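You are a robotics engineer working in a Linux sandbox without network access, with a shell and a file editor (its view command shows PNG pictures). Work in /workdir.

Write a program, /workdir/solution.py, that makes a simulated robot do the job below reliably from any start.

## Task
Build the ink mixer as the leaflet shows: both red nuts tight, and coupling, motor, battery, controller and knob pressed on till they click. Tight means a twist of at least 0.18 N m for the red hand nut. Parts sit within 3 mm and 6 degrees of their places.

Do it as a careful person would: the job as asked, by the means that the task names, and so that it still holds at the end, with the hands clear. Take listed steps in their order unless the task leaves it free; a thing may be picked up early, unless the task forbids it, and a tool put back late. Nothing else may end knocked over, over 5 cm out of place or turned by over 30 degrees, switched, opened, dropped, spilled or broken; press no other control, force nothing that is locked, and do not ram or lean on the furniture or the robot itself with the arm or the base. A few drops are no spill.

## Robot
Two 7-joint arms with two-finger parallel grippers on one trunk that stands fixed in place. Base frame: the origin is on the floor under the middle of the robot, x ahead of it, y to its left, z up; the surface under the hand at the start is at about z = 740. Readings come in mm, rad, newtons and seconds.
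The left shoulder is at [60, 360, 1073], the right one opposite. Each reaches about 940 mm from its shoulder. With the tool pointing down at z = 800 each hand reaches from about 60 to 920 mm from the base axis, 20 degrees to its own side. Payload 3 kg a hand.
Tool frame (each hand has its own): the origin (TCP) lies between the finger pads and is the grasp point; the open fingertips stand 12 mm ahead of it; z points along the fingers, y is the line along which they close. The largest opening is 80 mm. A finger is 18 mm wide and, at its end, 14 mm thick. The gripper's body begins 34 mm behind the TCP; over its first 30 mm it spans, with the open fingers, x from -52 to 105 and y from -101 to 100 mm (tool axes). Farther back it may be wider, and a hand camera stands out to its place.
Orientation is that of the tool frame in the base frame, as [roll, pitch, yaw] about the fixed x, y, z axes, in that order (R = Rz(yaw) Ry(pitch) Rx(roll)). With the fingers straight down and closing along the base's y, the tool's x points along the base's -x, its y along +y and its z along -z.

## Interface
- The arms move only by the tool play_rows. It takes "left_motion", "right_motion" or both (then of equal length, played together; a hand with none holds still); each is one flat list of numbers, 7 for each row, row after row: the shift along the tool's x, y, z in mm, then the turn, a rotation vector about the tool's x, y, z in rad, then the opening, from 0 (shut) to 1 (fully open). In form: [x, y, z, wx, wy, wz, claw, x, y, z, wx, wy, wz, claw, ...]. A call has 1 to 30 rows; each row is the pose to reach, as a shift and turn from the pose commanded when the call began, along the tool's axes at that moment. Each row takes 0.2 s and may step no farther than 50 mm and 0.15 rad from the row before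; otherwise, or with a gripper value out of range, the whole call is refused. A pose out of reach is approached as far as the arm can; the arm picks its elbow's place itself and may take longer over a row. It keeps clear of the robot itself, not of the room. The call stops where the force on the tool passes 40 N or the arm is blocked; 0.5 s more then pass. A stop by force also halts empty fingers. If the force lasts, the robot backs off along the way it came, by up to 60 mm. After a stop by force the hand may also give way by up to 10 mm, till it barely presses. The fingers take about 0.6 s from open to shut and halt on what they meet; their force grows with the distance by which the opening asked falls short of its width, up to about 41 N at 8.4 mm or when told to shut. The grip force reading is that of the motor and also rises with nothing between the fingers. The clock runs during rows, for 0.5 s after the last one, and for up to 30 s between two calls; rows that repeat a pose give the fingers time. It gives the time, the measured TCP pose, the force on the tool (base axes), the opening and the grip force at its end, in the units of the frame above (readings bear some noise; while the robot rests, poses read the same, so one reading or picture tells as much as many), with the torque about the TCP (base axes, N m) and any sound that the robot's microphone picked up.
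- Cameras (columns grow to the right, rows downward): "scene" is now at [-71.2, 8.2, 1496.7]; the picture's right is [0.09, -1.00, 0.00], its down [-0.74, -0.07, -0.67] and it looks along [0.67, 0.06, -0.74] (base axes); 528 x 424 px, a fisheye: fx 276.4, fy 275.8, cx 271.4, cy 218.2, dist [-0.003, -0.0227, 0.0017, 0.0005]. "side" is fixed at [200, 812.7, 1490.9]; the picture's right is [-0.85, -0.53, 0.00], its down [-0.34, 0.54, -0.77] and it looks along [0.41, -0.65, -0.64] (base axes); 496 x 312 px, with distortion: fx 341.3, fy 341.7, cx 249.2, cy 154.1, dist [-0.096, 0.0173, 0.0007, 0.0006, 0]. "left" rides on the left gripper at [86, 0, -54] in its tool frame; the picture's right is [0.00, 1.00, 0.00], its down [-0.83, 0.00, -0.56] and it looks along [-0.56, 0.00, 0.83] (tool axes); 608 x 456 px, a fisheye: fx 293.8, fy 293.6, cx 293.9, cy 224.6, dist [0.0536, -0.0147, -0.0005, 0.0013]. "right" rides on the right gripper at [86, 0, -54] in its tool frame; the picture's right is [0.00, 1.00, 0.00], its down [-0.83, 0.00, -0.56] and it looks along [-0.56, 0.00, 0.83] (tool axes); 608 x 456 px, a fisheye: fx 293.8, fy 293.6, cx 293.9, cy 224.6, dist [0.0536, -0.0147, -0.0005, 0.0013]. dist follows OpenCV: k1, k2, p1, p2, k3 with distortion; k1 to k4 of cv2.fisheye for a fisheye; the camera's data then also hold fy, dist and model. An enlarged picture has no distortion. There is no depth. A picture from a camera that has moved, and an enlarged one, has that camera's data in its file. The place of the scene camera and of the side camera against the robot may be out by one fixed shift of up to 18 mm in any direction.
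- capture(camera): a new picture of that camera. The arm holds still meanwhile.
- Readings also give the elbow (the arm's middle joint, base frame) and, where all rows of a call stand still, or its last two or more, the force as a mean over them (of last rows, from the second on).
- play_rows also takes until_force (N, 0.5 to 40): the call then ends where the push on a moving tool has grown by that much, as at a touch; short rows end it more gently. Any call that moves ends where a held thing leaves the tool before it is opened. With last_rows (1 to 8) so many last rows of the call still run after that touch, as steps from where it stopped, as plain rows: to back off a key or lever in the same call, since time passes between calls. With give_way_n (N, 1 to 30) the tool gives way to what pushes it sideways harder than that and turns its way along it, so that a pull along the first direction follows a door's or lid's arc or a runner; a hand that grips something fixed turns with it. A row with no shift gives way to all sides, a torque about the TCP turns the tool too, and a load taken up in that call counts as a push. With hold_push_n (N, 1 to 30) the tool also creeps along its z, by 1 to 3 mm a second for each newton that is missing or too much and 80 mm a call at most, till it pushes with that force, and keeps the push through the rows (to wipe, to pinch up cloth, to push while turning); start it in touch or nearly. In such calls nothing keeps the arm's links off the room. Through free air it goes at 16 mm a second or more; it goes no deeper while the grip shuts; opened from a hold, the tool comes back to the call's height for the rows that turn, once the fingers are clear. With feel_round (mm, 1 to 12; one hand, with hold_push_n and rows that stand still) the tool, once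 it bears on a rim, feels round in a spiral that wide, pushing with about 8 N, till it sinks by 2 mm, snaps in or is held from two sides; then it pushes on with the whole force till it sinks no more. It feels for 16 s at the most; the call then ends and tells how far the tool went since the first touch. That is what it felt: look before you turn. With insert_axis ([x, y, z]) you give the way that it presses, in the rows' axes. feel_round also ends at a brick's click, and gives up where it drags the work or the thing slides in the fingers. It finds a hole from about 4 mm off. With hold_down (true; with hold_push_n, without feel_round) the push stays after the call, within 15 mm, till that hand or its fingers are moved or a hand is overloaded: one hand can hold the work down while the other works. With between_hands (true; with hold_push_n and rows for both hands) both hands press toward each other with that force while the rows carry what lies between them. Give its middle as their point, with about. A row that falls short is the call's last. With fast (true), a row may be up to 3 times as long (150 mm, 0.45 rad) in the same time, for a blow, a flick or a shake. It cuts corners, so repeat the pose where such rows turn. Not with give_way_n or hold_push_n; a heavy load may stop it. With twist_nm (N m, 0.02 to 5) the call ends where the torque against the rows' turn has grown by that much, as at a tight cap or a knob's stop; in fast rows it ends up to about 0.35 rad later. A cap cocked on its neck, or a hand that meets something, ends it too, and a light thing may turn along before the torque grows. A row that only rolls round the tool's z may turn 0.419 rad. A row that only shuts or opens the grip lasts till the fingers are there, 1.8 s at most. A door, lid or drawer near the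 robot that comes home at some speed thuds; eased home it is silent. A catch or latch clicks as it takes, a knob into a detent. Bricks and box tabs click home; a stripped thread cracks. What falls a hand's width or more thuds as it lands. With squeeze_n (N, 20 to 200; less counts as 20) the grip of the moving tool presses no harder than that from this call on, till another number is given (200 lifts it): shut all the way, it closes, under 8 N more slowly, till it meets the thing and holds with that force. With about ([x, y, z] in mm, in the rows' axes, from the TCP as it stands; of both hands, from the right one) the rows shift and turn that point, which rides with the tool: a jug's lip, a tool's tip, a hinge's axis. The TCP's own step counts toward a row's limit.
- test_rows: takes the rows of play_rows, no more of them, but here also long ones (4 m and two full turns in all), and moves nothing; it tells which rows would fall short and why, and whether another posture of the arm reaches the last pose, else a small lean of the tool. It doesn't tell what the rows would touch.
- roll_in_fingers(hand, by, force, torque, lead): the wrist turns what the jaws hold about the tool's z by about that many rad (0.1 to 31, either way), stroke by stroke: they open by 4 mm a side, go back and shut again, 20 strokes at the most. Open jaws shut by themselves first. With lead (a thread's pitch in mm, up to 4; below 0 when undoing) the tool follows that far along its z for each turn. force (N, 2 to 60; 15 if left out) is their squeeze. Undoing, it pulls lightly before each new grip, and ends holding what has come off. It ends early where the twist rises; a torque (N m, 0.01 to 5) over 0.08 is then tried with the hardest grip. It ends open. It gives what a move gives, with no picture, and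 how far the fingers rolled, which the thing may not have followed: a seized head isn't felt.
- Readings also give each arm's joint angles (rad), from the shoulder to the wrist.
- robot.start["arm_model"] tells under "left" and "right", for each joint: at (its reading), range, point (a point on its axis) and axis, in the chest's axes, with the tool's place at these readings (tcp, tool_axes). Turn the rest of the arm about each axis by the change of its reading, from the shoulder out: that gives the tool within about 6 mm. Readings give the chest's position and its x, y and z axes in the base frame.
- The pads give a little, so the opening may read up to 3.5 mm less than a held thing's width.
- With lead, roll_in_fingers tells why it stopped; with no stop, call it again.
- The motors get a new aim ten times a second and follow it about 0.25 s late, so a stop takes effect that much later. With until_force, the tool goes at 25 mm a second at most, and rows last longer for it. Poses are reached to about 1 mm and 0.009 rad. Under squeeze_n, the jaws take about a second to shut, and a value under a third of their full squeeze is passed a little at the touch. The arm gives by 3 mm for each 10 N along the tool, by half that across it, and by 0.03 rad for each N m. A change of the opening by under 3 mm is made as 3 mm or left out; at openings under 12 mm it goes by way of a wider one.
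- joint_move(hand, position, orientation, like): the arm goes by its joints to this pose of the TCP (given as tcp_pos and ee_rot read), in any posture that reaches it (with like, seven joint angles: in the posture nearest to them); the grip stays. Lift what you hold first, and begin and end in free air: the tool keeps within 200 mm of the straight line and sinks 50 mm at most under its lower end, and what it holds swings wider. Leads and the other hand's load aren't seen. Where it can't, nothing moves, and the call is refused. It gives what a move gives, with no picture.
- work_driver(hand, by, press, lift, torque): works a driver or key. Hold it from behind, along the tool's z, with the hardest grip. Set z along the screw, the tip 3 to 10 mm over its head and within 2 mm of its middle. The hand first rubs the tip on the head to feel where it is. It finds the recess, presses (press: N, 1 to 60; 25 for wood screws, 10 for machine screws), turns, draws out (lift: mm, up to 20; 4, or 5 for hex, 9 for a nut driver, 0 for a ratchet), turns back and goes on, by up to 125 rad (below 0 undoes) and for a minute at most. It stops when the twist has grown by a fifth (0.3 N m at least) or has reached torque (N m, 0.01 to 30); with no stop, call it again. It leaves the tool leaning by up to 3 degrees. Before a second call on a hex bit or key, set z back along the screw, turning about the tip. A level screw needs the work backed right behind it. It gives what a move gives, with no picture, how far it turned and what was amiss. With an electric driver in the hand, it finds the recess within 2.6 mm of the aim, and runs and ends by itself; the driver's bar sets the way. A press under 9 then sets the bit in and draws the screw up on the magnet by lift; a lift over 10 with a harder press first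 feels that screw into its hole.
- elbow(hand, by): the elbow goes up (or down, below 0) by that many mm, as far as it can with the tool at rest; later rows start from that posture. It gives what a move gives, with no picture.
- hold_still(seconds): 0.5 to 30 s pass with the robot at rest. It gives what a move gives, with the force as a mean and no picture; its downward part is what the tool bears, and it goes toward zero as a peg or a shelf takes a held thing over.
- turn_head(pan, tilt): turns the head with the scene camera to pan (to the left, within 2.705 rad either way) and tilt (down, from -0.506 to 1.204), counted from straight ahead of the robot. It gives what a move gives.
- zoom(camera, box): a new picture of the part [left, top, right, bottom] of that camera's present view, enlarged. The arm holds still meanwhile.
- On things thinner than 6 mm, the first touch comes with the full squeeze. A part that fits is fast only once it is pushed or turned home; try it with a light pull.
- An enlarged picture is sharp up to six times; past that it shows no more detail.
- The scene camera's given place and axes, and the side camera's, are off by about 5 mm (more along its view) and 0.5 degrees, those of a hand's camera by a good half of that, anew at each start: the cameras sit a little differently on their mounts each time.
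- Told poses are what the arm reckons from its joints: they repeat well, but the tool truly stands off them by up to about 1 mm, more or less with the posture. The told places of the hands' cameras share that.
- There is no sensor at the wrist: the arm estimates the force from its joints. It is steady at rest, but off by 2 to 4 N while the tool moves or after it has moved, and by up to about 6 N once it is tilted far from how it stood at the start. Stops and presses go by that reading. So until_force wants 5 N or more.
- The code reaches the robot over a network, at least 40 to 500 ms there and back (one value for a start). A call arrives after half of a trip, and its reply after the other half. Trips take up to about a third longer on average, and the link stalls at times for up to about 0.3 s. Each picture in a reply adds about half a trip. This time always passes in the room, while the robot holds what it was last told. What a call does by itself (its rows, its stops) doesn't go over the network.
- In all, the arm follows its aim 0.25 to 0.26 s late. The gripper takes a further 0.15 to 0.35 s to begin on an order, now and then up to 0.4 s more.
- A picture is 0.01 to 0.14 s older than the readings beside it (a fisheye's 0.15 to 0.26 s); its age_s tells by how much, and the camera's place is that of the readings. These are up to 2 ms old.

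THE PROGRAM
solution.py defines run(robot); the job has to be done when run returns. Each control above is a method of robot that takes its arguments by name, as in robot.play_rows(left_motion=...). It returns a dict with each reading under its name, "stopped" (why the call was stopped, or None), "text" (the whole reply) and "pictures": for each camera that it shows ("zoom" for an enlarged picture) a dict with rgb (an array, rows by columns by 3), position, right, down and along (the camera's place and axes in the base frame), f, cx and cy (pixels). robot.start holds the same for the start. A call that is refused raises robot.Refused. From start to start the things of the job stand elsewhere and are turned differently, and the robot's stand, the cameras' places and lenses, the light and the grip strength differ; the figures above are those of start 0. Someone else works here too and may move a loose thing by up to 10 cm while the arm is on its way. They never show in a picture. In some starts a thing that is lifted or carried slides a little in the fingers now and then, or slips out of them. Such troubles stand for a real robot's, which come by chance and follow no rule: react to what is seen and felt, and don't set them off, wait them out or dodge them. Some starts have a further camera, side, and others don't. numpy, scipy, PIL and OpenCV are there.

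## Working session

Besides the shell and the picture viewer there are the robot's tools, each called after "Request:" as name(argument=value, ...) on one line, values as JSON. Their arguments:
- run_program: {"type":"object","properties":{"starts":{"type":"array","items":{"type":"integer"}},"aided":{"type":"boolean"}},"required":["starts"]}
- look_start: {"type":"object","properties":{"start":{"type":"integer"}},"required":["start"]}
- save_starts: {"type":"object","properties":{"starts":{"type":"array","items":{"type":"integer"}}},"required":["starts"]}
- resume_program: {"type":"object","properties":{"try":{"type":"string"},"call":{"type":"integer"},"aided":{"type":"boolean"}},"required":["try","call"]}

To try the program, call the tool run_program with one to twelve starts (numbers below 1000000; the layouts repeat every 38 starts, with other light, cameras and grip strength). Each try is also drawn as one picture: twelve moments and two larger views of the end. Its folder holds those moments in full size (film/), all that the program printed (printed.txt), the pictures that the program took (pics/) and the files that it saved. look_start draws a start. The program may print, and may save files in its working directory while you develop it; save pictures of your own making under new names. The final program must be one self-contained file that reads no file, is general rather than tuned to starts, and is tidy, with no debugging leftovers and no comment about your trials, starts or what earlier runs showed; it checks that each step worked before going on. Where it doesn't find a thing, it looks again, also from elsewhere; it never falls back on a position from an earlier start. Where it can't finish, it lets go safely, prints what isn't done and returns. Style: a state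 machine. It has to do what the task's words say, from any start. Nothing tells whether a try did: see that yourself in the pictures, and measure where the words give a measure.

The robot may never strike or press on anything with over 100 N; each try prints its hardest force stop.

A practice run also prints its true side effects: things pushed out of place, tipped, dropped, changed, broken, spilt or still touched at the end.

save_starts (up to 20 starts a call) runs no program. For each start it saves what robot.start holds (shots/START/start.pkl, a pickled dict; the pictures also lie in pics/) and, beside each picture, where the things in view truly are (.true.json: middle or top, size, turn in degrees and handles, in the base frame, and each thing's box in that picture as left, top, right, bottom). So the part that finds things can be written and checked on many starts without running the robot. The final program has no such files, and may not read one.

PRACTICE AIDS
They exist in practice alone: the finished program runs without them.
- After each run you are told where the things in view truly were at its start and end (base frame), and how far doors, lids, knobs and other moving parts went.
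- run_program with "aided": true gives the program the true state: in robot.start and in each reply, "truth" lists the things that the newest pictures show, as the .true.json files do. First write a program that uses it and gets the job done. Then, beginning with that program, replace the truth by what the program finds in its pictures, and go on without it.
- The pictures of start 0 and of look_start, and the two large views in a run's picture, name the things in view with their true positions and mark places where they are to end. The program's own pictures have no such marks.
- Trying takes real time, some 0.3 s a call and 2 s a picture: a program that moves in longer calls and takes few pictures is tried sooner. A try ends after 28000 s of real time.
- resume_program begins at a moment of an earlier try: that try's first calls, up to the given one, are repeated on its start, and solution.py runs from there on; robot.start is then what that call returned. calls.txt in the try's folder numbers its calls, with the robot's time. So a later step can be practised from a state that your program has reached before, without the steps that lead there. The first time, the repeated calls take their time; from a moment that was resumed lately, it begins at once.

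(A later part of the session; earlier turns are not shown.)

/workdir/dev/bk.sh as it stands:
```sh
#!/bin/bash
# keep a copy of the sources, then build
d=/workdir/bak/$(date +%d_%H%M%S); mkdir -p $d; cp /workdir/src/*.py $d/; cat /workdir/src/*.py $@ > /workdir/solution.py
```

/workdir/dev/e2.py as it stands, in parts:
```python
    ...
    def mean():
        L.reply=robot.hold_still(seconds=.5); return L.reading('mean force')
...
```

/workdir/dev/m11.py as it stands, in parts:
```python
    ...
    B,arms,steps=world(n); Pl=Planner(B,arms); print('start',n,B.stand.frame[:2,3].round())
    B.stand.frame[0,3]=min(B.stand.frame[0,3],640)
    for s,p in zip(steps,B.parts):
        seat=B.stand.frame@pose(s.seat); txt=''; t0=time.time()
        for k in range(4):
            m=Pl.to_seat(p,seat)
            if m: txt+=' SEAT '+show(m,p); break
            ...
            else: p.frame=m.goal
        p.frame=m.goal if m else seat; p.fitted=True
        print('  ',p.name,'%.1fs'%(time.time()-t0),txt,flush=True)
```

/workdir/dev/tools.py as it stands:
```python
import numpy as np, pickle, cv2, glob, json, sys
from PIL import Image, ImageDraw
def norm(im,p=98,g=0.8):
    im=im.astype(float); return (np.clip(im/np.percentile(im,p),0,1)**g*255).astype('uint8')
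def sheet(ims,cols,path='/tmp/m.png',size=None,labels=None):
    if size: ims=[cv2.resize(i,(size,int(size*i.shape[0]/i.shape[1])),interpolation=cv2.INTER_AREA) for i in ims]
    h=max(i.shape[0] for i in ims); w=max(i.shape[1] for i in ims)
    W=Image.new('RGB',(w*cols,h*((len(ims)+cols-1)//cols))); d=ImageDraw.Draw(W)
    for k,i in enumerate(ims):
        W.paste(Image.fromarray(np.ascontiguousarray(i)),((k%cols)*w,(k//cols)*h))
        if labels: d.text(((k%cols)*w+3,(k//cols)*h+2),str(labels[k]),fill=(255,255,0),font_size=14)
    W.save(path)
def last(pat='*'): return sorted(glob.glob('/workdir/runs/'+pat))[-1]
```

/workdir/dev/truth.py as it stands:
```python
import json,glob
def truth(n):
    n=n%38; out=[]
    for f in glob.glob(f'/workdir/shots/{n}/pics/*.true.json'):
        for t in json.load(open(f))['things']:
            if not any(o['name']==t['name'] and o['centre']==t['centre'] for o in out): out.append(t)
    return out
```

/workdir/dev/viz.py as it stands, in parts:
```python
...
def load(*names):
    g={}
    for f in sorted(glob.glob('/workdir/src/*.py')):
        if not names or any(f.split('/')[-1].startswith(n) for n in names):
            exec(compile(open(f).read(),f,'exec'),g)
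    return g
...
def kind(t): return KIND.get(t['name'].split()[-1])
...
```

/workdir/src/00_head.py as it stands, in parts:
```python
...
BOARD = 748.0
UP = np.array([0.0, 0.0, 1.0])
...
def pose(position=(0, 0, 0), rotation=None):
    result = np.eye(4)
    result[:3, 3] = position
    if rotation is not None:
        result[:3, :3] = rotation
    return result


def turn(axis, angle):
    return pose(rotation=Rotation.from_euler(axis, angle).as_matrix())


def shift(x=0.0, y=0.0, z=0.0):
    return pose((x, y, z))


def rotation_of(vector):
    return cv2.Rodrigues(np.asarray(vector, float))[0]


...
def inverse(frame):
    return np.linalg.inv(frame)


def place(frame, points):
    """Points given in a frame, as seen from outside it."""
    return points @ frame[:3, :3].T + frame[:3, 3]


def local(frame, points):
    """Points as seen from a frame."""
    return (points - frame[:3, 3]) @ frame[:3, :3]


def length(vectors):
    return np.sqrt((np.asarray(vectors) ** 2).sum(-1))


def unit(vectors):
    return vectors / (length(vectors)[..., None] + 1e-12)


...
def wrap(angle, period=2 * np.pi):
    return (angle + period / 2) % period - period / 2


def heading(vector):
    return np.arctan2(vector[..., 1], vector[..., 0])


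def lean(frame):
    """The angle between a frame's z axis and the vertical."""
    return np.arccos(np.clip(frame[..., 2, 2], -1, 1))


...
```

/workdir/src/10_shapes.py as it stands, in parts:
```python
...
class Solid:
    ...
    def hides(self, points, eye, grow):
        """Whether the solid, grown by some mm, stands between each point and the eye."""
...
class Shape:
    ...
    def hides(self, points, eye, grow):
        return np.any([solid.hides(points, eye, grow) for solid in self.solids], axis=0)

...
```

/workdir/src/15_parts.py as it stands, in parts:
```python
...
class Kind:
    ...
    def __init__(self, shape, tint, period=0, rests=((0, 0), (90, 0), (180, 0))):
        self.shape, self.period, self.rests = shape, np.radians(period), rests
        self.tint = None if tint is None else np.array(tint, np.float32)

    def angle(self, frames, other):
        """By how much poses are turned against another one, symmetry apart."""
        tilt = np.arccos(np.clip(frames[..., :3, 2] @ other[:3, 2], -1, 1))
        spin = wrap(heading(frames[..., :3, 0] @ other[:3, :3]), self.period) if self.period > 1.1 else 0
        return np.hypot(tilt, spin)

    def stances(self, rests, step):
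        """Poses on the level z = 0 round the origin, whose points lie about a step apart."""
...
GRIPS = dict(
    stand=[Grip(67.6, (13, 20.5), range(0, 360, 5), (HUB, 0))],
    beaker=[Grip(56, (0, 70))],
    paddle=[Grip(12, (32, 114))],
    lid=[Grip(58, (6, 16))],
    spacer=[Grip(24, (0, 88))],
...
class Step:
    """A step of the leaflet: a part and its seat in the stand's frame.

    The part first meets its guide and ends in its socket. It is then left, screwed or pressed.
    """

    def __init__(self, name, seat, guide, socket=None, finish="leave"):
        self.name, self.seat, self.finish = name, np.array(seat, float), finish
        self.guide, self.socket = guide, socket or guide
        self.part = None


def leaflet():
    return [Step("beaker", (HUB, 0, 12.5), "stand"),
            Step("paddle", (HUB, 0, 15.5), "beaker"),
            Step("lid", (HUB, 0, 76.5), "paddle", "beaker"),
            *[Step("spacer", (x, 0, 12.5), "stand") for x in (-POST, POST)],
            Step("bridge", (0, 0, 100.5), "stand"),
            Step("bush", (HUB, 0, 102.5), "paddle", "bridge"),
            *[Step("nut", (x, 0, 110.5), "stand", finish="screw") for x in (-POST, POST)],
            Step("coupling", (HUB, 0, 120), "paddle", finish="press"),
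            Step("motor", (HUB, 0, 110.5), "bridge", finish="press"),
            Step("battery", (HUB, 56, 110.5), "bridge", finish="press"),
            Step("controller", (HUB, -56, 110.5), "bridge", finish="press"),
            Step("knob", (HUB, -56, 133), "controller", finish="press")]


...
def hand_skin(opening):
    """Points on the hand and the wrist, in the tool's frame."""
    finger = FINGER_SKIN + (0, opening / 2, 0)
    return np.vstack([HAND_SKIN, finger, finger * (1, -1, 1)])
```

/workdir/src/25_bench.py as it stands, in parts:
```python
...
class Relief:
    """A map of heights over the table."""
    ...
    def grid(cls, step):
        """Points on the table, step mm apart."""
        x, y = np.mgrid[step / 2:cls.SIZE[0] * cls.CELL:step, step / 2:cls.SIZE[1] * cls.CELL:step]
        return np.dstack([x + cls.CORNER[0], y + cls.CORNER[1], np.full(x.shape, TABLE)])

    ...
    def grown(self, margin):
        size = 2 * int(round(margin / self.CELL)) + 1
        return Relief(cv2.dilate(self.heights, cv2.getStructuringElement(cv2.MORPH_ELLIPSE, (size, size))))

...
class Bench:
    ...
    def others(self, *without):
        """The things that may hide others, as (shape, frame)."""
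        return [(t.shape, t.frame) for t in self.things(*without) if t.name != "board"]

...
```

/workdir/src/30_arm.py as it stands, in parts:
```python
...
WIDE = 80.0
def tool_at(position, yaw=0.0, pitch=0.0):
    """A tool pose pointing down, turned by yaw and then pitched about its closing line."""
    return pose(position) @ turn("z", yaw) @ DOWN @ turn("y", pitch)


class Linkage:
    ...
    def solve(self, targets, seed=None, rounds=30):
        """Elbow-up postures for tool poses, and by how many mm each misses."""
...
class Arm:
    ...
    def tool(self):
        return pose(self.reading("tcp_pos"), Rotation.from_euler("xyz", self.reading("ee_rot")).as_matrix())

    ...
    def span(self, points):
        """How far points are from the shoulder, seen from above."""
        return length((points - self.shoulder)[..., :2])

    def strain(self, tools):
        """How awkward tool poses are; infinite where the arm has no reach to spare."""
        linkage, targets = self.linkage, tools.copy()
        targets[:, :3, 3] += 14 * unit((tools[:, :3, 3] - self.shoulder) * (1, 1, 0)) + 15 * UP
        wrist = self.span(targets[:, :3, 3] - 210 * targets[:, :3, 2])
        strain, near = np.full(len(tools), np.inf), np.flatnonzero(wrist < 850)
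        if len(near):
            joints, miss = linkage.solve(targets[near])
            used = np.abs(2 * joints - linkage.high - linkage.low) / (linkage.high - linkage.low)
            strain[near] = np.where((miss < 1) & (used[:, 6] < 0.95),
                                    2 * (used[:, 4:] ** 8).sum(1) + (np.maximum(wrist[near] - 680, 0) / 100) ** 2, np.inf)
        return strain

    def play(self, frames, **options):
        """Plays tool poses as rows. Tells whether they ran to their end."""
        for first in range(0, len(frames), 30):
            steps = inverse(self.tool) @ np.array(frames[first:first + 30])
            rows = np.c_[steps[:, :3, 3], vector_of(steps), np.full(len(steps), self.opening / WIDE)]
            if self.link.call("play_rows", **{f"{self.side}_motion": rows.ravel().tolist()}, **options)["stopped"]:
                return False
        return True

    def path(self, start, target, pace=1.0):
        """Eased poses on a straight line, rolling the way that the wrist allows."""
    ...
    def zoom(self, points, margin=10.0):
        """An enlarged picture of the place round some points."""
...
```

View /workdir/start0/pics/000_scene.png

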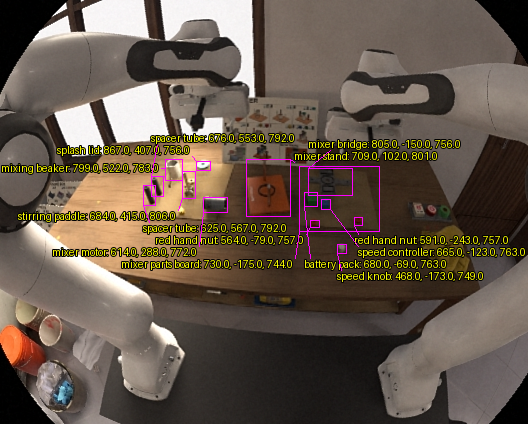

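```bash
cd /workdir && python3 -c "
import sys; sys.path.insert(0,'dev')
from truth import truth
for t in truth(0): print({k:v for k,v in t.items() if k!='box'})
"; cat runs/010_start14/calls.txt | head -8; ls runs/003_start0/pics runs/004_start0/pics runs/005_start0/pics | head -60; cat runs/008_start0/printed.txt | head -40
```

```text
{'name': 'mixer stand', 'centre': [709.0, 102.0, 801.0], 'size': [210.0, 150.0, 123.0], 'yaw': -167.0, 'tilt': 0, 'foot_top_z': [740.0, 863.0]}
{'name': 'mixing beaker', 'centre': [799.0, 522.0, 783.0], 'size': [56.0, 56.0, 70.0], 'yaw': 94.0, 'tilt': 0, 'foot_top_z': [748.0, 818.0]}
{'name': 'stirring paddle', 'centre': [684.0, 415.0, 806.0], 'size': [46.0, 46.0, 116.0], 'yaw': -123.0, 'tilt': 0, 'foot_top_z': [748.0, 864.0]}
{'name': 'splash lid', 'centre': [867.0, 407.0, 756.0], 'size': [58.0, 58.0, 16.0], 'yaw': 59.0, 'tilt': 0, 'foot_top_z': [748.0, 764.0]}
{'name': 'spacer tube', 'centre': [625.0, 567.0, 792.0], 'size': [24.0, 24.0, 88.0], 'yaw': -34.0, 'tilt': 0, 'foot_top_z': [748.0, 836.0]}
{'name': 'spacer tube', 'centre': [676.0, 553.0, 792.0], 'size': [24.0, 24.0, 88.0], 'yaw': -61.0, 'tilt': 0, 'foot_top_z': [748.0, 836.0]}
{'name': 'mixer bridge', 'centre': [805.0, -150.0, 756.0], 'size': [186.0, 152.0, 17.0], 'yaw': -90.0, 'tilt': 0, 'foot_top_z': [748.0, 765.0]}
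{'name': 'shaft bush', 'centre': [750.0, 426.0, 756.0], 'size': [28.0, 28.0, 17.0], 'yaw': 81.0, 'tilt': 0, 'foot_top_z': [748.0, 765.0]}
{'name': 'red hand nut', 'centre': [564.0, -79.0, 757.0], 'size': [28.0, 28.0, 18.0], 'yaw': 150.0, 'tilt': 0, 'foot_top_z': [748.0, 766.0]}
{'name': 'red hand nut', 'centre': [591.0, -243.0, 757.0], 'size': [28.0, 28.0, 18.0], 'yaw': 105.0, 'tilt': 0, 'foot_top_z': [748.0, 766.0]}
{'name': 'drive coupling', 'centre': [578.0, 416.0, 757.0], 'size': [24.0, 24.0, 19.0], 'yaw': 74.0, 'tilt': 0, 'foot_top_z': [748.0, 767.0]}
{'name': 'mixer motor', 'centre': [614.0, 288.0, 772.0], 'size': [48.0, 48.0, 84.0], 'yaw': 84.0, 'tilt': 90, 'foot_top_z': [748.0, 796.0]}
{'name': 'battery pack', 'centre': [680.0, -69.0, 763.0], 'size': [50.0, 30.0, 40.0], 'yaw': -170.0, 'tilt': 90, 'foot_top_z': [748.0, 778.0]}
{'name': 'speed controller', 'centre': [665.0, -123.0, 763.0], 'size': [40.0, 30.0, 31.0], 'yaw': -176.0, 'tilt': 0, 'foot_top_z': [748.0, 779.0]}
{'name': 'speed knob', 'centre': [468.0, -173.0, 749.0], 'size': [24.0, 24.0, 18.0], 'yaw': 24.0, 'tilt': 0, 'foot_top_z': [740.0, 758.0]}
{'name': 'mixer parts board', 'centre': [730.0, -175.0, 744.0], 'size': [300.0, 340.0, 8.0], 'yaw': -90.0, 'tilt': 0, 'foot_top_z': [740.0, 748.0]}
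1 1.6 s play_rows
2 4.2 s play_rows
3 4.3 s capture
4 8.2 s play_rows
5 8.3 s capture
6 10.2 s play_rows
7 10.3 s capture
8 13.0 s play_rows
runs/003_start0/pics:
000_left.json
000_left.png
000_right.json
000_right.png
000_scene.json
000_scene.png
000_side.json
000_side.png
003_left.json
003_left.png
004_zoom.json
004_zoom.png
005_zoom.json
005_zoom.png

runs/004_start0/pics:
000_left.json
000_left.png
000_right.json
000_right.png
000_scene.json
000_scene.png
000_side.json
000_side.png
003_zoom.json
003_zoom.png
004_zoom.json
004_zoom.png
006_zoom.json
006_zoom.png
007_zoom.json
007_zoom.png
008_zoom.json
008_zoom.png
009_zoom.json
009_zoom.png
010_zoom.json
010_zoom.png
011_zoom.json
011_zoom.png
012_zoom.json
012_zoom.png
013_zoom.json
013_zoom.png
014_zoom.json
014_zoom.png

runs/005_start0/pics:
000_left.json
000_left.png
000_right.json
000_right.png
000_scene.json
000_scene.png
000_side.json
000_side.png
003_zoom.json
003_zoom.png
006_zoom.json
settle 0 [-0.3  0.6  0.2] [-1. -1.  4.]
    [0.1 0.4 0.1] [-1. -1. -0.]
    [0.1 0.4 0.1] [-3. -0. -0.]
    [0.1 0.4 0.1] [-3. -0. -0.]
settle 0 [ 0.  -0.7 -0.5] [ 6. -2. -4.]
    [ 0.2 -0.5 -0.6] [ 4. -1.  0.]
    [ 0.2 -0.5 -0.6] [ 4. -1.  0.]
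    [ 0.2 -0.5 -0.6] [ 4. -1.  0.]
settle 2 [-0.4  0.3 -0.4] [-3.  1.  1.]
    [-0.4  0.3 -0.4] [-3.  1. -1.]
    [-0.4  0.2 -0.4] [-3.  1. -1.]
    [-0.4  0.2 -0.4] [-3.  1. -1.]
settle 2 [ 0.5 -0.5  0.2] [ 1. -1.  1.]
    [ 0.5 -0.4  0.2] [ 1. -1.  3.]
    [ 0.5 -0.4  0.2] [ 1. -1.  3.]
    [ 0.5 -0.4  0.2] [ 1. -1.  3.]
(-40, 20) [-40.2  20.8 -75.6] False
(-40, 35) [-40.5  35.3 -74.9] False
(-40, 50) [-40.   50.3 -75. ] False
(-40, -35) [-40.4 -35.4 -74.2] False
(-40, -50) [-40.  -49.8 -74.9] False
(-20, 60) [-19.2  60.1 -33.7] True
(0, 80) [  0.5  80.5 -33.2] True
(26, 30) [ 25.9  29.4 -74.5] False
(86, 0) [ 85.6   0.5 -53. ] True
grip 9.9 [ 1.15 -0.79 -0.75]
lift [635.8  85.7 834.6] [ 4.1 -2.4 -9. ] [-0.08  0.3  -0.09] 9.9
lift [634.9  86.8 834.6] [  0.3   0.2 -18.5] [0.12 0.48 0.03] 9.9
lift [635.9  86.3 838.9] [  3.   -0.4 -22.9] [ 0.17  0.93 -0.04] 9.9
lift [635.7  86.5 842.8] [  0.9   0.6 -22.3] [ 0.05  1.04 -0.11] 10.1
lift [635.9  85.3 847.7] [  2.1  -0.7 -24.1] [-0.11  1.25 -0.13] 10.7
[ -5.7  -0.9 -16.1]
pull [632.3  86.2 835.3] [  3.6   0.4 -19.8] [ 0.13  0.94 -0.2 ] 9.9
pull [627.   84.6 835.5] [  3.5   0.6 -19.8] [ 0.06  0.74 -0.08] 9.9
pull [621.9  83.3 835.7] [  6.2   2.7 -18.5] [ 0.06  0.91 -0.04] 9.9
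pull [615.   81.9 835.8] [  6.8   2.7 -18.1] [-0.29  1.05 -0.09] 9.9
pull [610.3  80.2 836. ] [  6.1   3.5 -16.9] [-0.19  1.14 -0.11] 9.9
```

```bash
cd /workdir && python3 -c "
import sys; sys.path.insert(0,'dev')
from tools import *
ims=[np.array(Image.open(f).convert('RGB')) for f in sorted(glob.glob('runs/004_start0/pics/*zoom.png'))]
sheet([norm(i) for i in ims],4,size=380)
"
```

```text
(no output)
```

View /tmp/m.png

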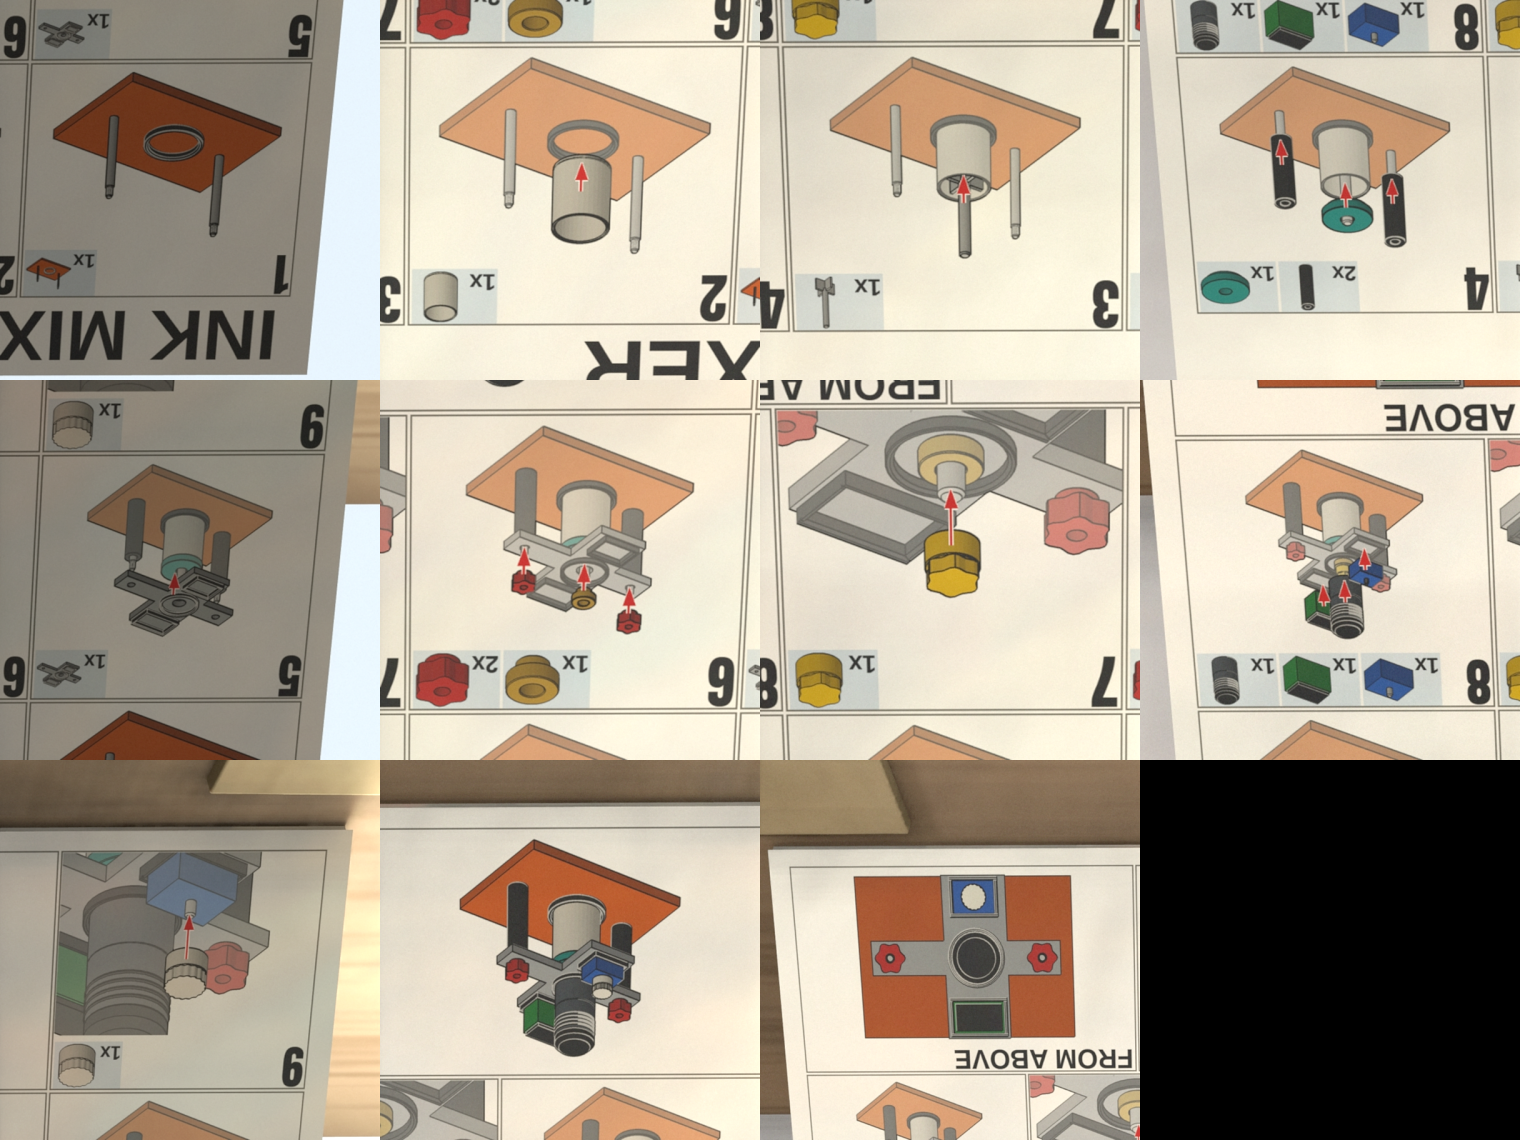

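```bash
cd /workdir && python3 -c "
import sys; sys.path.insert(0,'dev')
from truth import truth
for n in range(38):
    T=truth(n); s=[t for t in T if t['name']=='mixer stand'][0]
    b=[t for t in T if 'bridge' in t['name']]
    print(n,s['centre'][:2],s['yaw'],'bridge',b and (b[0]['centre'],b[0]['yaw'],b[0]['tilt']))
"; cat dev/m8.py; python3 - <<'E'
import pickle
s=pickle.load(open('/workdir/shots/0/start.pkl','rb'))
print([k for k in s]); print(s['text'][:1500]); print(s['arm_model']['left']['range'])
E
```

```text
0 [709.0, 102.0] -167.0 bridge ([805.0, -150.0, 756.0], -90.0, 0)
1 [726.0, 158.0] 92.0 bridge ([798.0, -77.0, 756.0], 85.0, 0)
2 [731.0, 96.0] 166.0 bridge ([805.0, -150.0, 756.0], -90.0, 0)
3 [631.0, 218.0] -113.0 bridge ([755.0, -50.0, 756.0], -90.0, 0)
4 [718.0, 182.0] 175.0 bridge ([747.0, -60.0, 756.0], -91.0, 0)
5 [688.0, 47.0] -16.0 bridge ([795.0, -196.0, 756.0], -89.0, 0)
6 [743.0, -20.0] -23.0 bridge ([790.0, -283.0, 756.0], -86.0, 0)
7 [678.0, 64.0] 76.0 bridge ([798.0, -195.0, 756.0], 93.0, 0)
8 [745.0, 223.0] 99.0 bridge ([805.0, -50.0, 756.0], -90.0, 0)
9 [766.0, 74.0] -79.0 bridge ([832.0, -240.0, 756.0], 173.0, 0)
10 [720.0, 130.0] 172.0 bridge ([797.0, -180.0, 756.0], -90.0, 0)
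11 [698.0, 73.0] -148.0 bridge ([755.0, -200.0, 756.0], -90.0, 0)
12 [627.0, 37.0] 10.0 bridge ([755.0, -200.0, 756.0], -90.0, 0)
13 [649.0, 89.0] 177.0 bridge ([828.0, -204.0, 756.0], 92.0, 0)
14 [710.0, 79.0] -94.0 bridge ([849.0, -207.0, 756.0], -92.0, 0)
15 [720.0, 163.0] 79.0 bridge ([805.0, -100.0, 756.0], -90.0, 0)
16 [720.0, 9.0] -14.0 bridge ([755.0, -250.0, 756.0], -90.0, 0)
17 [682.0, 60.0] -8.0 bridge ([817.0, -253.0, 756.0], -97.0, 0)
18 [806.0, 74.0] -78.0 bridge ([855.0, -200.0, 756.0], -90.0, 0)
19 [714.0, 61.0] -97.0 bridge ([805.0, -200.0, 756.0], -90.0, 0)
20 [752.0, 152.0] 1.0 bridge ([793.0, -92.0, 756.0], -87.0, 0)
21 [616.0, 117.0] 174.0 bridge ([752.0, -101.0, 756.0], 96.0, 0)
22 [803.0, 130.0] 83.0 bridge ([817.0, -203.0, 756.0], 95.0, 0)
23 [741.0, 165.0] 83.0 bridge ([805.0, -100.0, 756.0], -90.0, 0)
24 [644.0, 64.0] -175.0 bridge ([755.0, -200.0, 756.0], -90.0, 0)
25 [774.0, 141.0] 178.0 bridge ([850.0, -91.0, 756.0], -91.0, 0)
26 [797.0, 180.0] -82.0 bridge ([842.0, -56.0, 756.0], -77.0, 0)
27 [743.0, 10.0] -97.0 bridge ([799.0, -273.0, 756.0], -92.0, 0)
28 [776.0, 220.0] -96.0 bridge ([805.0, -50.0, 756.0], -90.0, 0)
29 [748.0, 171.0] 159.0 bridge ([805.0, -100.0, 756.0], -90.0, 0)
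30 [738.0, 163.0] -101.0 bridge ([755.0, -100.0, 756.0], -90.0, 0)
31 [723.0, 49.0] 0.0 bridge ([871.0, -233.0, 756.0], 177.0, 0)
32 [679.0, 187.0] -95.0 bridge ([746.0, -90.0, 756.0], -89.0, 0)
33 [714.0, 178.0] -81.0 bridge ([739.0, -78.0, 756.0], 92.0, 0)
34 [798.0, 73.0] 116.0 bridge ([883.0, -246.0, 756.0], -177.0, 0)
35 [611.0, 164.0] 107.0 bridge ([755.0, -100.0, 756.0], -90.0, 0)
36 [684.0, 157.0] -11.0 bridge ([755.0, -100.0, 756.0], -90.0, 0)
37 [709.0, 12.0] -90.0 bridge ([755.0, -250.0, 756.0], -90.0, 0)
import sys,time; sys.path.insert(0,'/workdir/dev')
from viz import *
ims=[]
for r in sys.argv[2:]:
    t00=time.time(); P=survey(r); T=truth(num(r))
    parts=[Thing(k) for k in 'beaker paddle lid spacer spacer bridge bush nut nut coupling motor battery controller knob'.split()]
    for p in parts: p.fitted=False
    B=Bench(parts); ok=B.read_survey(P); txt=''
    for p in parts:
        if p.frame is None: txt+=f' {p.name}:NONE'; continue
        t=min((t for t in T if kind(t)==p.name),key=lambda t:length(p.middle-t['centre'])); d=length(p.middle-t['centre']); a=np.degrees(lean(p.frame))
        if d>3 or min(abs(a-t['tilt']),abs(180-a-t['tilt']) if p.name=='spacer' else 99)>8 or p.doubt.score<.42: txt+=' %s:d%.0f,T%.0f/%.0f,s%.2f'%(p.name,d,a,t['tilt'],p.doubt.score)
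    txt+='  FALSE '+' '.join('%s:%.2f'%(n,f.score) for f,n in B.offers if f.score>.3 and min(length(middles(KINDS[n],f.frame)-t['centre']) for t in T if kind(t))>25)
    print(num(r),ok,'%.0fs'%(time.time()-t00),[t.frame[:2,3].round().astype(int).tolist() for t in B.fixtures[:2]],txt,flush=True)
    h=B.relief().heights; im=cv2.applyColorMap((np.sqrt(np.clip(h-740,0,270)/270)*255).astype('uint8'),cv2.COLORMAP_TURBO)[...,::-1]; im[~B.top]//=2
    ims.append(im[::-1,::-1])
sheet(ims,3,sys.argv[1],size=600)
['stopped', 'text', 'time', 'left_tcp_pos', 'left_ee_rot', 'left_ft_force', 'left_moment', 'left_gripper_width', 'left_gripper_force', 'left_joint angles', 'left_elbow', 'right_tcp_pos', 'right_ee_rot', 'right_ft_force', 'right_moment', 'right_gripper_width', 'right_gripper_force', 'right_joint angles', 'right_elbow', 'chest position', 'chest axes', 'head pan, tilt', 'pictures', 'arm_model']
time: 0.0
left_tcp_pos: [532.3, 223.4, 1145.9]
left_ee_rot: [3.141, 0.0, 3.141]
left_ft_force: [0.0, 0.0, 0.0]
left_moment: [0.0, 0.0, 0.0]
left_gripper_width: 80.1
left_gripper_force: 0.1
left_joint angles: [0.133, -0.216, 0.138, 2.114, 0.031, 1.241, 0.257]
left_elbow: [69.8, 346.9, 1399.1]
right_tcp_pos: [536.7, -170.5, 1088.7]
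right_ee_rot: [-3.141, 0.0, 3.14]
right_ft_force: [0.0, 0.0, 0.0]
right_moment: [0.0, 0.0, 0.0]
right_gripper_width: 80.1
right_gripper_force: 0.1
right_joint angles: [0.278, -0.117, 0.098, 2.157, 0.014, 1.1, 0.368]
right_elbow: [100.9, -339.8, 1396.1]
chest position: [0.1, -0.1, 1073.0]
chest axes: [[1.0, 0.0004, 0.0], [-0.0004, 1.0, 0.0], [0.0, 0.0, 1.0]]
head pan, tilt: [0.089, 0.84]
[[-2.86234, 2.86234], [-1.72788, 1.72788], [-2.86234, 2.86234], [0.10472, 3.03687], [-2.86234, 2.86234], [-0.57596, 3.12414], [-3.64774, 2.07694]]
```

```bash
cd /workdir && dev/bk.sh && cat > src/40_plan.py <<'E'


# ------------------------------------------------------------------ planning

PICK_GAP, RELEASE_GAP = 9.0, 5.0


def tilt_of(tools):
    """How far tools point from straight down, in degrees."""
    return np.degrees(np.arccos(np.clip(-tools[..., 2, 2], -1, 1)))


def tilt_cost(tools):
    return np.where(tilt_of(tools) < 66, (tilt_of(tools) / 25) ** 2, np.inf)


class Hold:
    """Tool poses in a part's frame that differ only by a turn about its axis, and their costs."""

    def __init__(self, grip, turns, grasps, costs):
        self.grip, self.turns, self.grasps, self.costs = grip, turns, grasps, costs


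class Move:
    """A way to bring a part to a goal: the arm, the tool's pose in the part's frame and the grip."""

    def __init__(self, arm, grasp, grip, goal):
        self.arm, self.grasp, self.grip, self.goal = arm, grasp, grip, goal


class Planner:
    """Chooses grasps, free spots and viewpoints that the arms can reach and that touch nothing."""

    def __init__(self, bench, arms):
        self.bench, self.arms = bench, arms

    def holds(self, part, pitches):
        """The ways to hold a part as it lies, the cheapest first."""
        holds = []
        for grip in GRIPS[part.name]:
            turns = grip.turns
            if len(turns) > 2 and abs(part.frame[2, 2]) < 0.995:
                turns = heading(np.cross(UP @ part.frame[:3, :3], UP)) + np.radians(np.arange(0, 360, 15))
            spins = np.array([shift(*grip.at) @ turn("z", angle) for angle in turns])
            low, high = grip.z
            line = np.outer(np.arange(low + 0.5, high), UP)
            for pitch in np.radians(pitches):
                for height in np.r_[np.arange(high + 6, high - 12, -2), np.arange(high - 16, low - 8, -5)]:
                    for back in (0, 3, 6, 9) if abs(np.sin(pitch)) > 0.3 else (0,):
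                        grasp = tool_at((0, 0, height), 0, pitch) @ shift(z=-back)
                        x, _, z = local(grasp, line).T
                        bite = ((np.abs(x) < 8.5) & (z > -6) & (z < 12)).sum()
                        if bite < 6:
                            continue
                        tools = part.frame @ spins @ grasp
                        askew = np.abs(tools[:, 2, 1])
                        costs = (0.3 * (min(len(line), 16) - min(bite, 16)) + 0.12 * back + tilt_cost(tools)
                                 + length((tools[:, :3, 3] - part.middle)[:, :2]) / 30
                                 + np.where(askew < (0.4 if abs(part.frame[2, 2]) > 0.8 else 0.15), 10 * askew ** 2, np.inf))
                        if np.isfinite(costs.min()):
                            holds.append(Hold(grip, turns, spins @ grasp, costs))
        return sorted(holds, key=lambda hold: hold.costs.min())

    def crowding(self, tools, costs, opening, reliefs):
        """Adds a cost for how near the hand comes to things; infinite where it would touch."""
        costs, points = costs.copy(), hand_skin(min(opening, WIDE))
        for relief, cost in zip(reliefs, (np.inf, 1.5, 0.7)):
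            some = np.isfinite(costs)
            if some.any():
                costs[some] += np.where(relief.room(tools[some], points) < 1.5, cost, 0)
        return costs

    def pair(self, part, pitches, ends_for):
        """The cheapest move found. ends_for gives a hold's tool poses at the goal, with a cost for each grasp."""
        around = self.bench.relief(part)
        there = around.grown(2), around.grown(6), around.grown(12)
        here = self.bench.relief().grown(2), *there[1:]
        moves = []
        for hold in self.holds(part, pitches):
            if len(moves) >= 10 or any(total < hold.costs.min() + 1 for total, _ in moves):
                break
            ends, links = ends_for(hold)
            if not len(ends):
                continue
            tools = part.frame @ hold.grasps
            picks = self.crowding(tools, hold.costs, hold.grip.width + 2 * PICK_GAP, here)
            wanted = np.where(np.isfinite((picks[:, None] + links).min(0)), tilt_cost(ends), np.inf)
            puts = self.crowding(ends, wanted, hold.grip.width + 2 * RELEASE_GAP, there)
            for arm in self.arms if np.isfinite(puts.min()) else ():
                totals = arm.burden(tools, picks)[:, None] + links
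                totals += arm.burden(ends, np.where(np.isfinite(totals.min(0)), puts, np.inf))
                a, b = np.unravel_index(totals.argmin(), totals.shape)
                if np.isfinite(totals[a, b]):
                    moves.append((totals[a, b], Move(arm, hold.grasps[a], hold.grip, ends[b] @ inverse(hold.grasps[a]))))
        return min(moves, key=lambda each: each[0], default=(0, None))[1]

    def to_seat(self, step, seat):
        """A move that takes a step's part straight to its seat, or None."""
        part = step.part

        def ends_for(hold):
            ends = shift(z=step.drop) @ seat @ hold.grasps
            roll = wrap(heading(ends[:, :3, 0]) - heading((part.frame @ hold.grasps)[:, :3, 0])[:, None])
            same = np.abs(wrap(hold.turns - hold.turns[:, None], part.kind.period)) < 0.01 if part.kind.period > 3 else True
            return ends, np.where(same, 0.1 * np.abs(roll), np.inf)

        if lean(part.frame) > (0.15 if step.finish == "screw" else 0.6):
            return None
        return self.pair(part, (0,) if step.finish == "screw" else (0, -8, 8, -15, 15, -22, 22, -30, 30), ends_for)

    def to_free_spot(self, part, seat, shun=None):
        """A move that stands a part up within reach of its seat, or lays down one that is upside down."""
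        spots, prices = self.free_spots(part, seat, shun)
        shares = np.array([0, 1 / 3, 2 / 3, 1])
        leans = np.radians(90 + 28 * shares) if lean(part.frame) > 2.2 else part.kind.righting * shares

        def ends_for(hold):
            grasp, ends, links = hold.grasps[hold.costs.argmin()], [], []
            hand = place(grasp, hand_skin(hold.grip.width))
            for angle, share in zip(leans, shares):
                for sign in (1, -1) if angle else (1,):
                    frame = pose(rotation=rotation_of(sign * angle * grasp[:3, 1]))
                    lowest = place(frame, part.shape.points)[:, 2].min()
                    if tilt_of(frame @ grasp) < 66 and place(frame, hand)[:, 2].min() > lowest + 1.5:
                        ends += list(spots @ shift(*-place(frame, part.shape.centre)[:2], -lowest) @ frame @ grasp)
                        links += list(prices + (4 if len(leans) and part.kind.righting > 0.35 else 8) * share ** 2)
                if ends:
                    break
            return np.array(ends), np.tile(links, (len(hold.turns), 1))

        if not len(spots):
            return None
        return self.pair(part, range(-180, 180, 6) if lean(part.frame) > 0.6 else range(-36, 37, 6), ends_for)

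    def free_spots(self, part, seat, shun):
        """Level places with room round them, at several yaws, and their costs."""
        relief = self.bench.relief(part)
        step = cv2.morphologyEx(relief.heights, cv2.MORPH_GRADIENT, np.ones((3, 3), np.uint8)) > 3
        even, room = (Relief(Relief.CELL * cv2.distanceTransform((free & self.bench.top).astype(np.uint8), cv2.DIST_L2, 3))
                      for free in (~step & (relief.heights < BOARD + 2), relief.heights < BOARD + 2))
        spots = Relief.grid(20).reshape(-1, 3)
        spots[:, 2] = relief.at(spots)
        reach = length(part.shape.points[:, :2] - part.shape.centre[:2]).max()
        fitters = [arm for arm in self.arms if arm.span(seat[:3, 3]) < 780] or [min(self.arms, key=lambda a: a.span(seat[:3, 3]))]
        spans = np.min([arm.span(spots) for arm in fitters], 0)
        costs = (length(spots - part.middle) / 400 + np.abs(spans - 540) / 150
                 + np.maximum(reach + 100 - room.at(spots), 0) / 25)
        costs[(even.at(spots) < reach + 14) | (spans > 740) | (length(spots - part.middle) < 50)] = np.inf
        if shun is not None:
            costs[length(spots - shun) < 170] = np.inf
        frames, prices = [], []
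        while len(frames) < 96 and np.isfinite(costs.min()):
            spot = spots[costs.argmin()]
            frames += [pose(spot) @ turn("z", yaw) for yaw in np.radians(range(0, 360, 30))]
            prices += [costs.min()] * 12
            costs[length(spots - spot) < 70] = np.inf
        return np.array(frames), np.array(prices)

    def viewpoint(self, arm, point, points, earlier, distance, without=()):
        """A tool pose from which some points are well seen, from another side than in earlier pictures."""
        tools = np.array([arm.viewpoint(point, distance + more, yaw, pitch) for more in (0, 35, 75, 130)
                          for pitch in (-0.15, 0.15) for yaw in np.radians(range(0, 360, 20))])
        eyes = (tools @ arm.eye)[:, :3, 3]
        sights = unit(eyes - point)
        costs = length(eyes - point) / 60 + sights[:, 2] + length(tools[:, :3, 3] - arm.tool[:3, 3]) / 400
        for picture in earlier:
            costs += 4 * np.exp(-(length(sights - unit(picture.eye - point)) / 0.7) ** 2)
        costs[self.bench.relief().grown(12).room(tools, hand_skin(WIDE)) < 12] = np.inf
        some = points[::1 + len(points) // 40]
        for shape, frame in self.bench.others(*without):
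            if length(place(frame, shape.centre) - point) < shape.radius + 150:
                costs += [4 * shape.hides(local(frame, some), local(frame, eye), -1).mean() for eye in eyes]
        costs = arm.burden(tools, costs)
        return tools[costs.argmin()] if np.isfinite(costs.min()) else None
E
python3 - <<'E'
import re
p='/workdir/src/30_arm.py'; s=open(p).read()
a=s.index('    def strain(self, tools):'); b=s.index('    def play(self, frames')
s=s[:a]+'''    def burden(self, tools, costs):
        """Adds to costs how awkward tool poses are; infinite where the arm has no reach to spare."""
        linkage, targets = self.linkage, tools.copy()
        targets[:, :3, 3] += 14 * unit((tools[:, :3, 3] - self.shoulder) * (1, 1, 0)) + 15 * UP
        wrist = self.span(targets[:, :3, 3] - 210 * targets[:, :3, 2])
        strain, near = np.full(len(tools), np.inf), np.flatnonzero((wrist < 850) & np.isfinite(costs))
        if len(near):
            joints, miss = linkage.solve(targets[near])
            used = np.abs(2 * joints - linkage.high - linkage.low) / (linkage.high - linkage.low)
            strain[near] = np.where((miss < 1) & (used[:, 6] < 0.95),
                                    2 * (used[:, 4:] ** 8).sum(1) + (np.maximum(wrist[near] - 680, 0) / 100) ** 2, np.inf)
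        return costs + strain

'''+s[b:]
open(p,'w').write(s)
p='/workdir/src/15_parts.py'; s=open(p).read()
s=s.replace('''        self.tint = None if tint is None else np.array(tint, np.float32)

''','''        self.tint = None if tint is None else np.array(tint, np.float32)

    @cached_property
    def righting(self):
        """The lean from which it surely falls back on its foot."""
        foot = self.shape.points[self.shape.points[:, 2] < 0.1, :2]
        return min(0.62 * np.arctan2(np.abs(foot).max(0).min(), self.shape.centre[2]), 0.5)

''')
s=s.replace('''    The part first meets its guide and ends in its socket. It is then left, screwed or pressed.
    """

    def __init__(self, name, seat, guide, socket=None, finish="leave"):
        self.name, self.seat, self.finish = name, np.array(seat, float), finish
''','''    The part first meets its guide and ends in its socket. It is then left, screwed or pressed.
    drop is how far above its seat it may be let go.
    """

    def __init__(self, name, seat, guide, socket=None, finish="leave", drop=0.0):
        self.name, self.seat, self.finish, self.drop = name, np.array(seat, float), finish, drop
''')
s=s.replace('"paddle", "bridge"),','"paddle", "bridge", drop=4.5),')
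open(p,'w').write(s)
p='/workdir/dev/m11.py'; s=open(p).read()
s=s.replace("seat=B.stand.frame@pose(s.seat); txt=''","s.part=p; seat=B.stand.frame@pose(s.seat); txt=''").replace("m=Pl.to_seat(p,seat)","m=Pl.to_seat(s,seat)").replace("p.frame=m.goal if m else seat","p.frame=shift(z=-s.drop)@m.goal if m else seat")
s=s.replace("B.stand.frame[0,3]=min(B.stand.frame[0,3],640)","B.stand.frame[0,3]=min(B.stand.frame[0,3],600)")
open(p,'w').write(s)
E
(python3 dev/m11.py 14 > /tmp/a.txt &  python3 dev/m11.py 26 > /tmp/b.txt; wait); cat /tmp/a.txt /tmp/b.txt
```

```text
start 14 [710.  78.]
   beaker 0.8s  SEAT l w56 z62 tilt -8->-8 lean 0->0 at [601.  88.]
   paddle 5.6s  STAGE NONE
   lid 0.8s  SEAT l w58 z22 tilt 30->30 lean 0->0 at [601.  88.]
   spacer 0.4s  SEAT l w24 z78 tilt 0->-0 lean 0->0 at [605. 153.]
   spacer 0.3s  SEAT l w24 z78 tilt -1->-0 lean 1->0 at [595.   3.]
   bridge 0.2s  SEAT r w62 z14 tilt 0->0 lean 0->0 at [600.  78.]
   bush 0.3s  SEAT l w28 z23 tilt 3->-0 lean 3->0 at [601.  88.]
   nut 0.4s  SEAT r w26 z14 tilt 1->0 lean 1->0 at [605. 153.]
   nut 0.3s  SEAT r w26 z14 tilt 2->0 lean 2->0 at [595.   4.]
   coupling 1.2s  STAGE l w24 z11 tilt -26->47 lean 92->19 at [578. 513.] SEAT l w24 z15 tilt 0->-0 lean 0->0 at [601.  88.]
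   motor 1.5s  STAGE l w48 z43 tilt -11->66 lean 89->12 at [660. 319.] SEAT l w48 z53 tilt 0->-0 lean 0->0 at [601.  88.]
   battery 1.9s  STAGE r w50 z28 tilt -11->63 lean 89->15 at [ 560. -405.] SEAT r w50 z32 tilt 15->15 lean 0->0 at [657.  85.]
   controller 0.2s  SEAT r w40 z24 tilt 21->22 lean 1->0 at [545.  92.]
   knob 0.1s  SEAT r w24 z16 tilt -8->-8 lean 1->0 at [545.  92.]
start 26 [797. 180.]
   beaker 0.8s  SEAT l w56 z49 tilt -8->-8 lean 0->0 at [599. 190.]
   paddle 1.1s  SEAT l w12 z104 tilt -15->-15 lean 0->0 at [599. 190.]
   lid 0.4s  SEAT l w58 z22 tilt 1->0 lean 1->0 at [599. 190.]
   spacer 1.3s  STAGE l w24 z44 tilt -23->66 lean 89->0 at [520. 650.] SEAT l w24 z84 tilt -0->0 lean 0->0 at [590. 255.]
   spacer 0.2s  SEAT l w24 z78 tilt -0->0 lean 0->0 at [610. 106.]
   bridge 1.5s  STAGE NONE
   bush 0.4s  SEAT l w28 z23 tilt 3->-0 lean 3->0 at [599. 190.]
   nut 0.1s  SEAT l w26 z18 tilt 4->0 lean 4->0 at [590. 255.]
   nut 0.6s  STAGE NONE
   coupling 2.6s  STAGE l w24 z-2 tilt -30->41 lean 179->109 at [568. 565.] STAGE l w24 z10 tilt -31->49 lean 109->29 at [524. 629.] SEAT l w24 z15 tilt -0->0 lean 0->0 at [599. 190.]
   motor 1.8s  STAGE l w48 z43 tilt -12->66 lean 90->12 at [564. 542.] SEAT l w48 z53 tilt -0->0 lean 0->0 at [599. 190.]
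   battery 1.5s  STAGE r w50 z28 tilt -12->63 lean 90->15 at [ 483. -185.] SEAT l w50 z30 tilt 15->15 lean 0->0 at [654. 198.]
   controller 0.3s  SEAT r w40 z24 tilt 22->22 lean 1->0 at [543. 183.]
   knob 0.2s  SEAT l w24 z16 tilt 7->8 lean 1->0 at [543. 183.]
```

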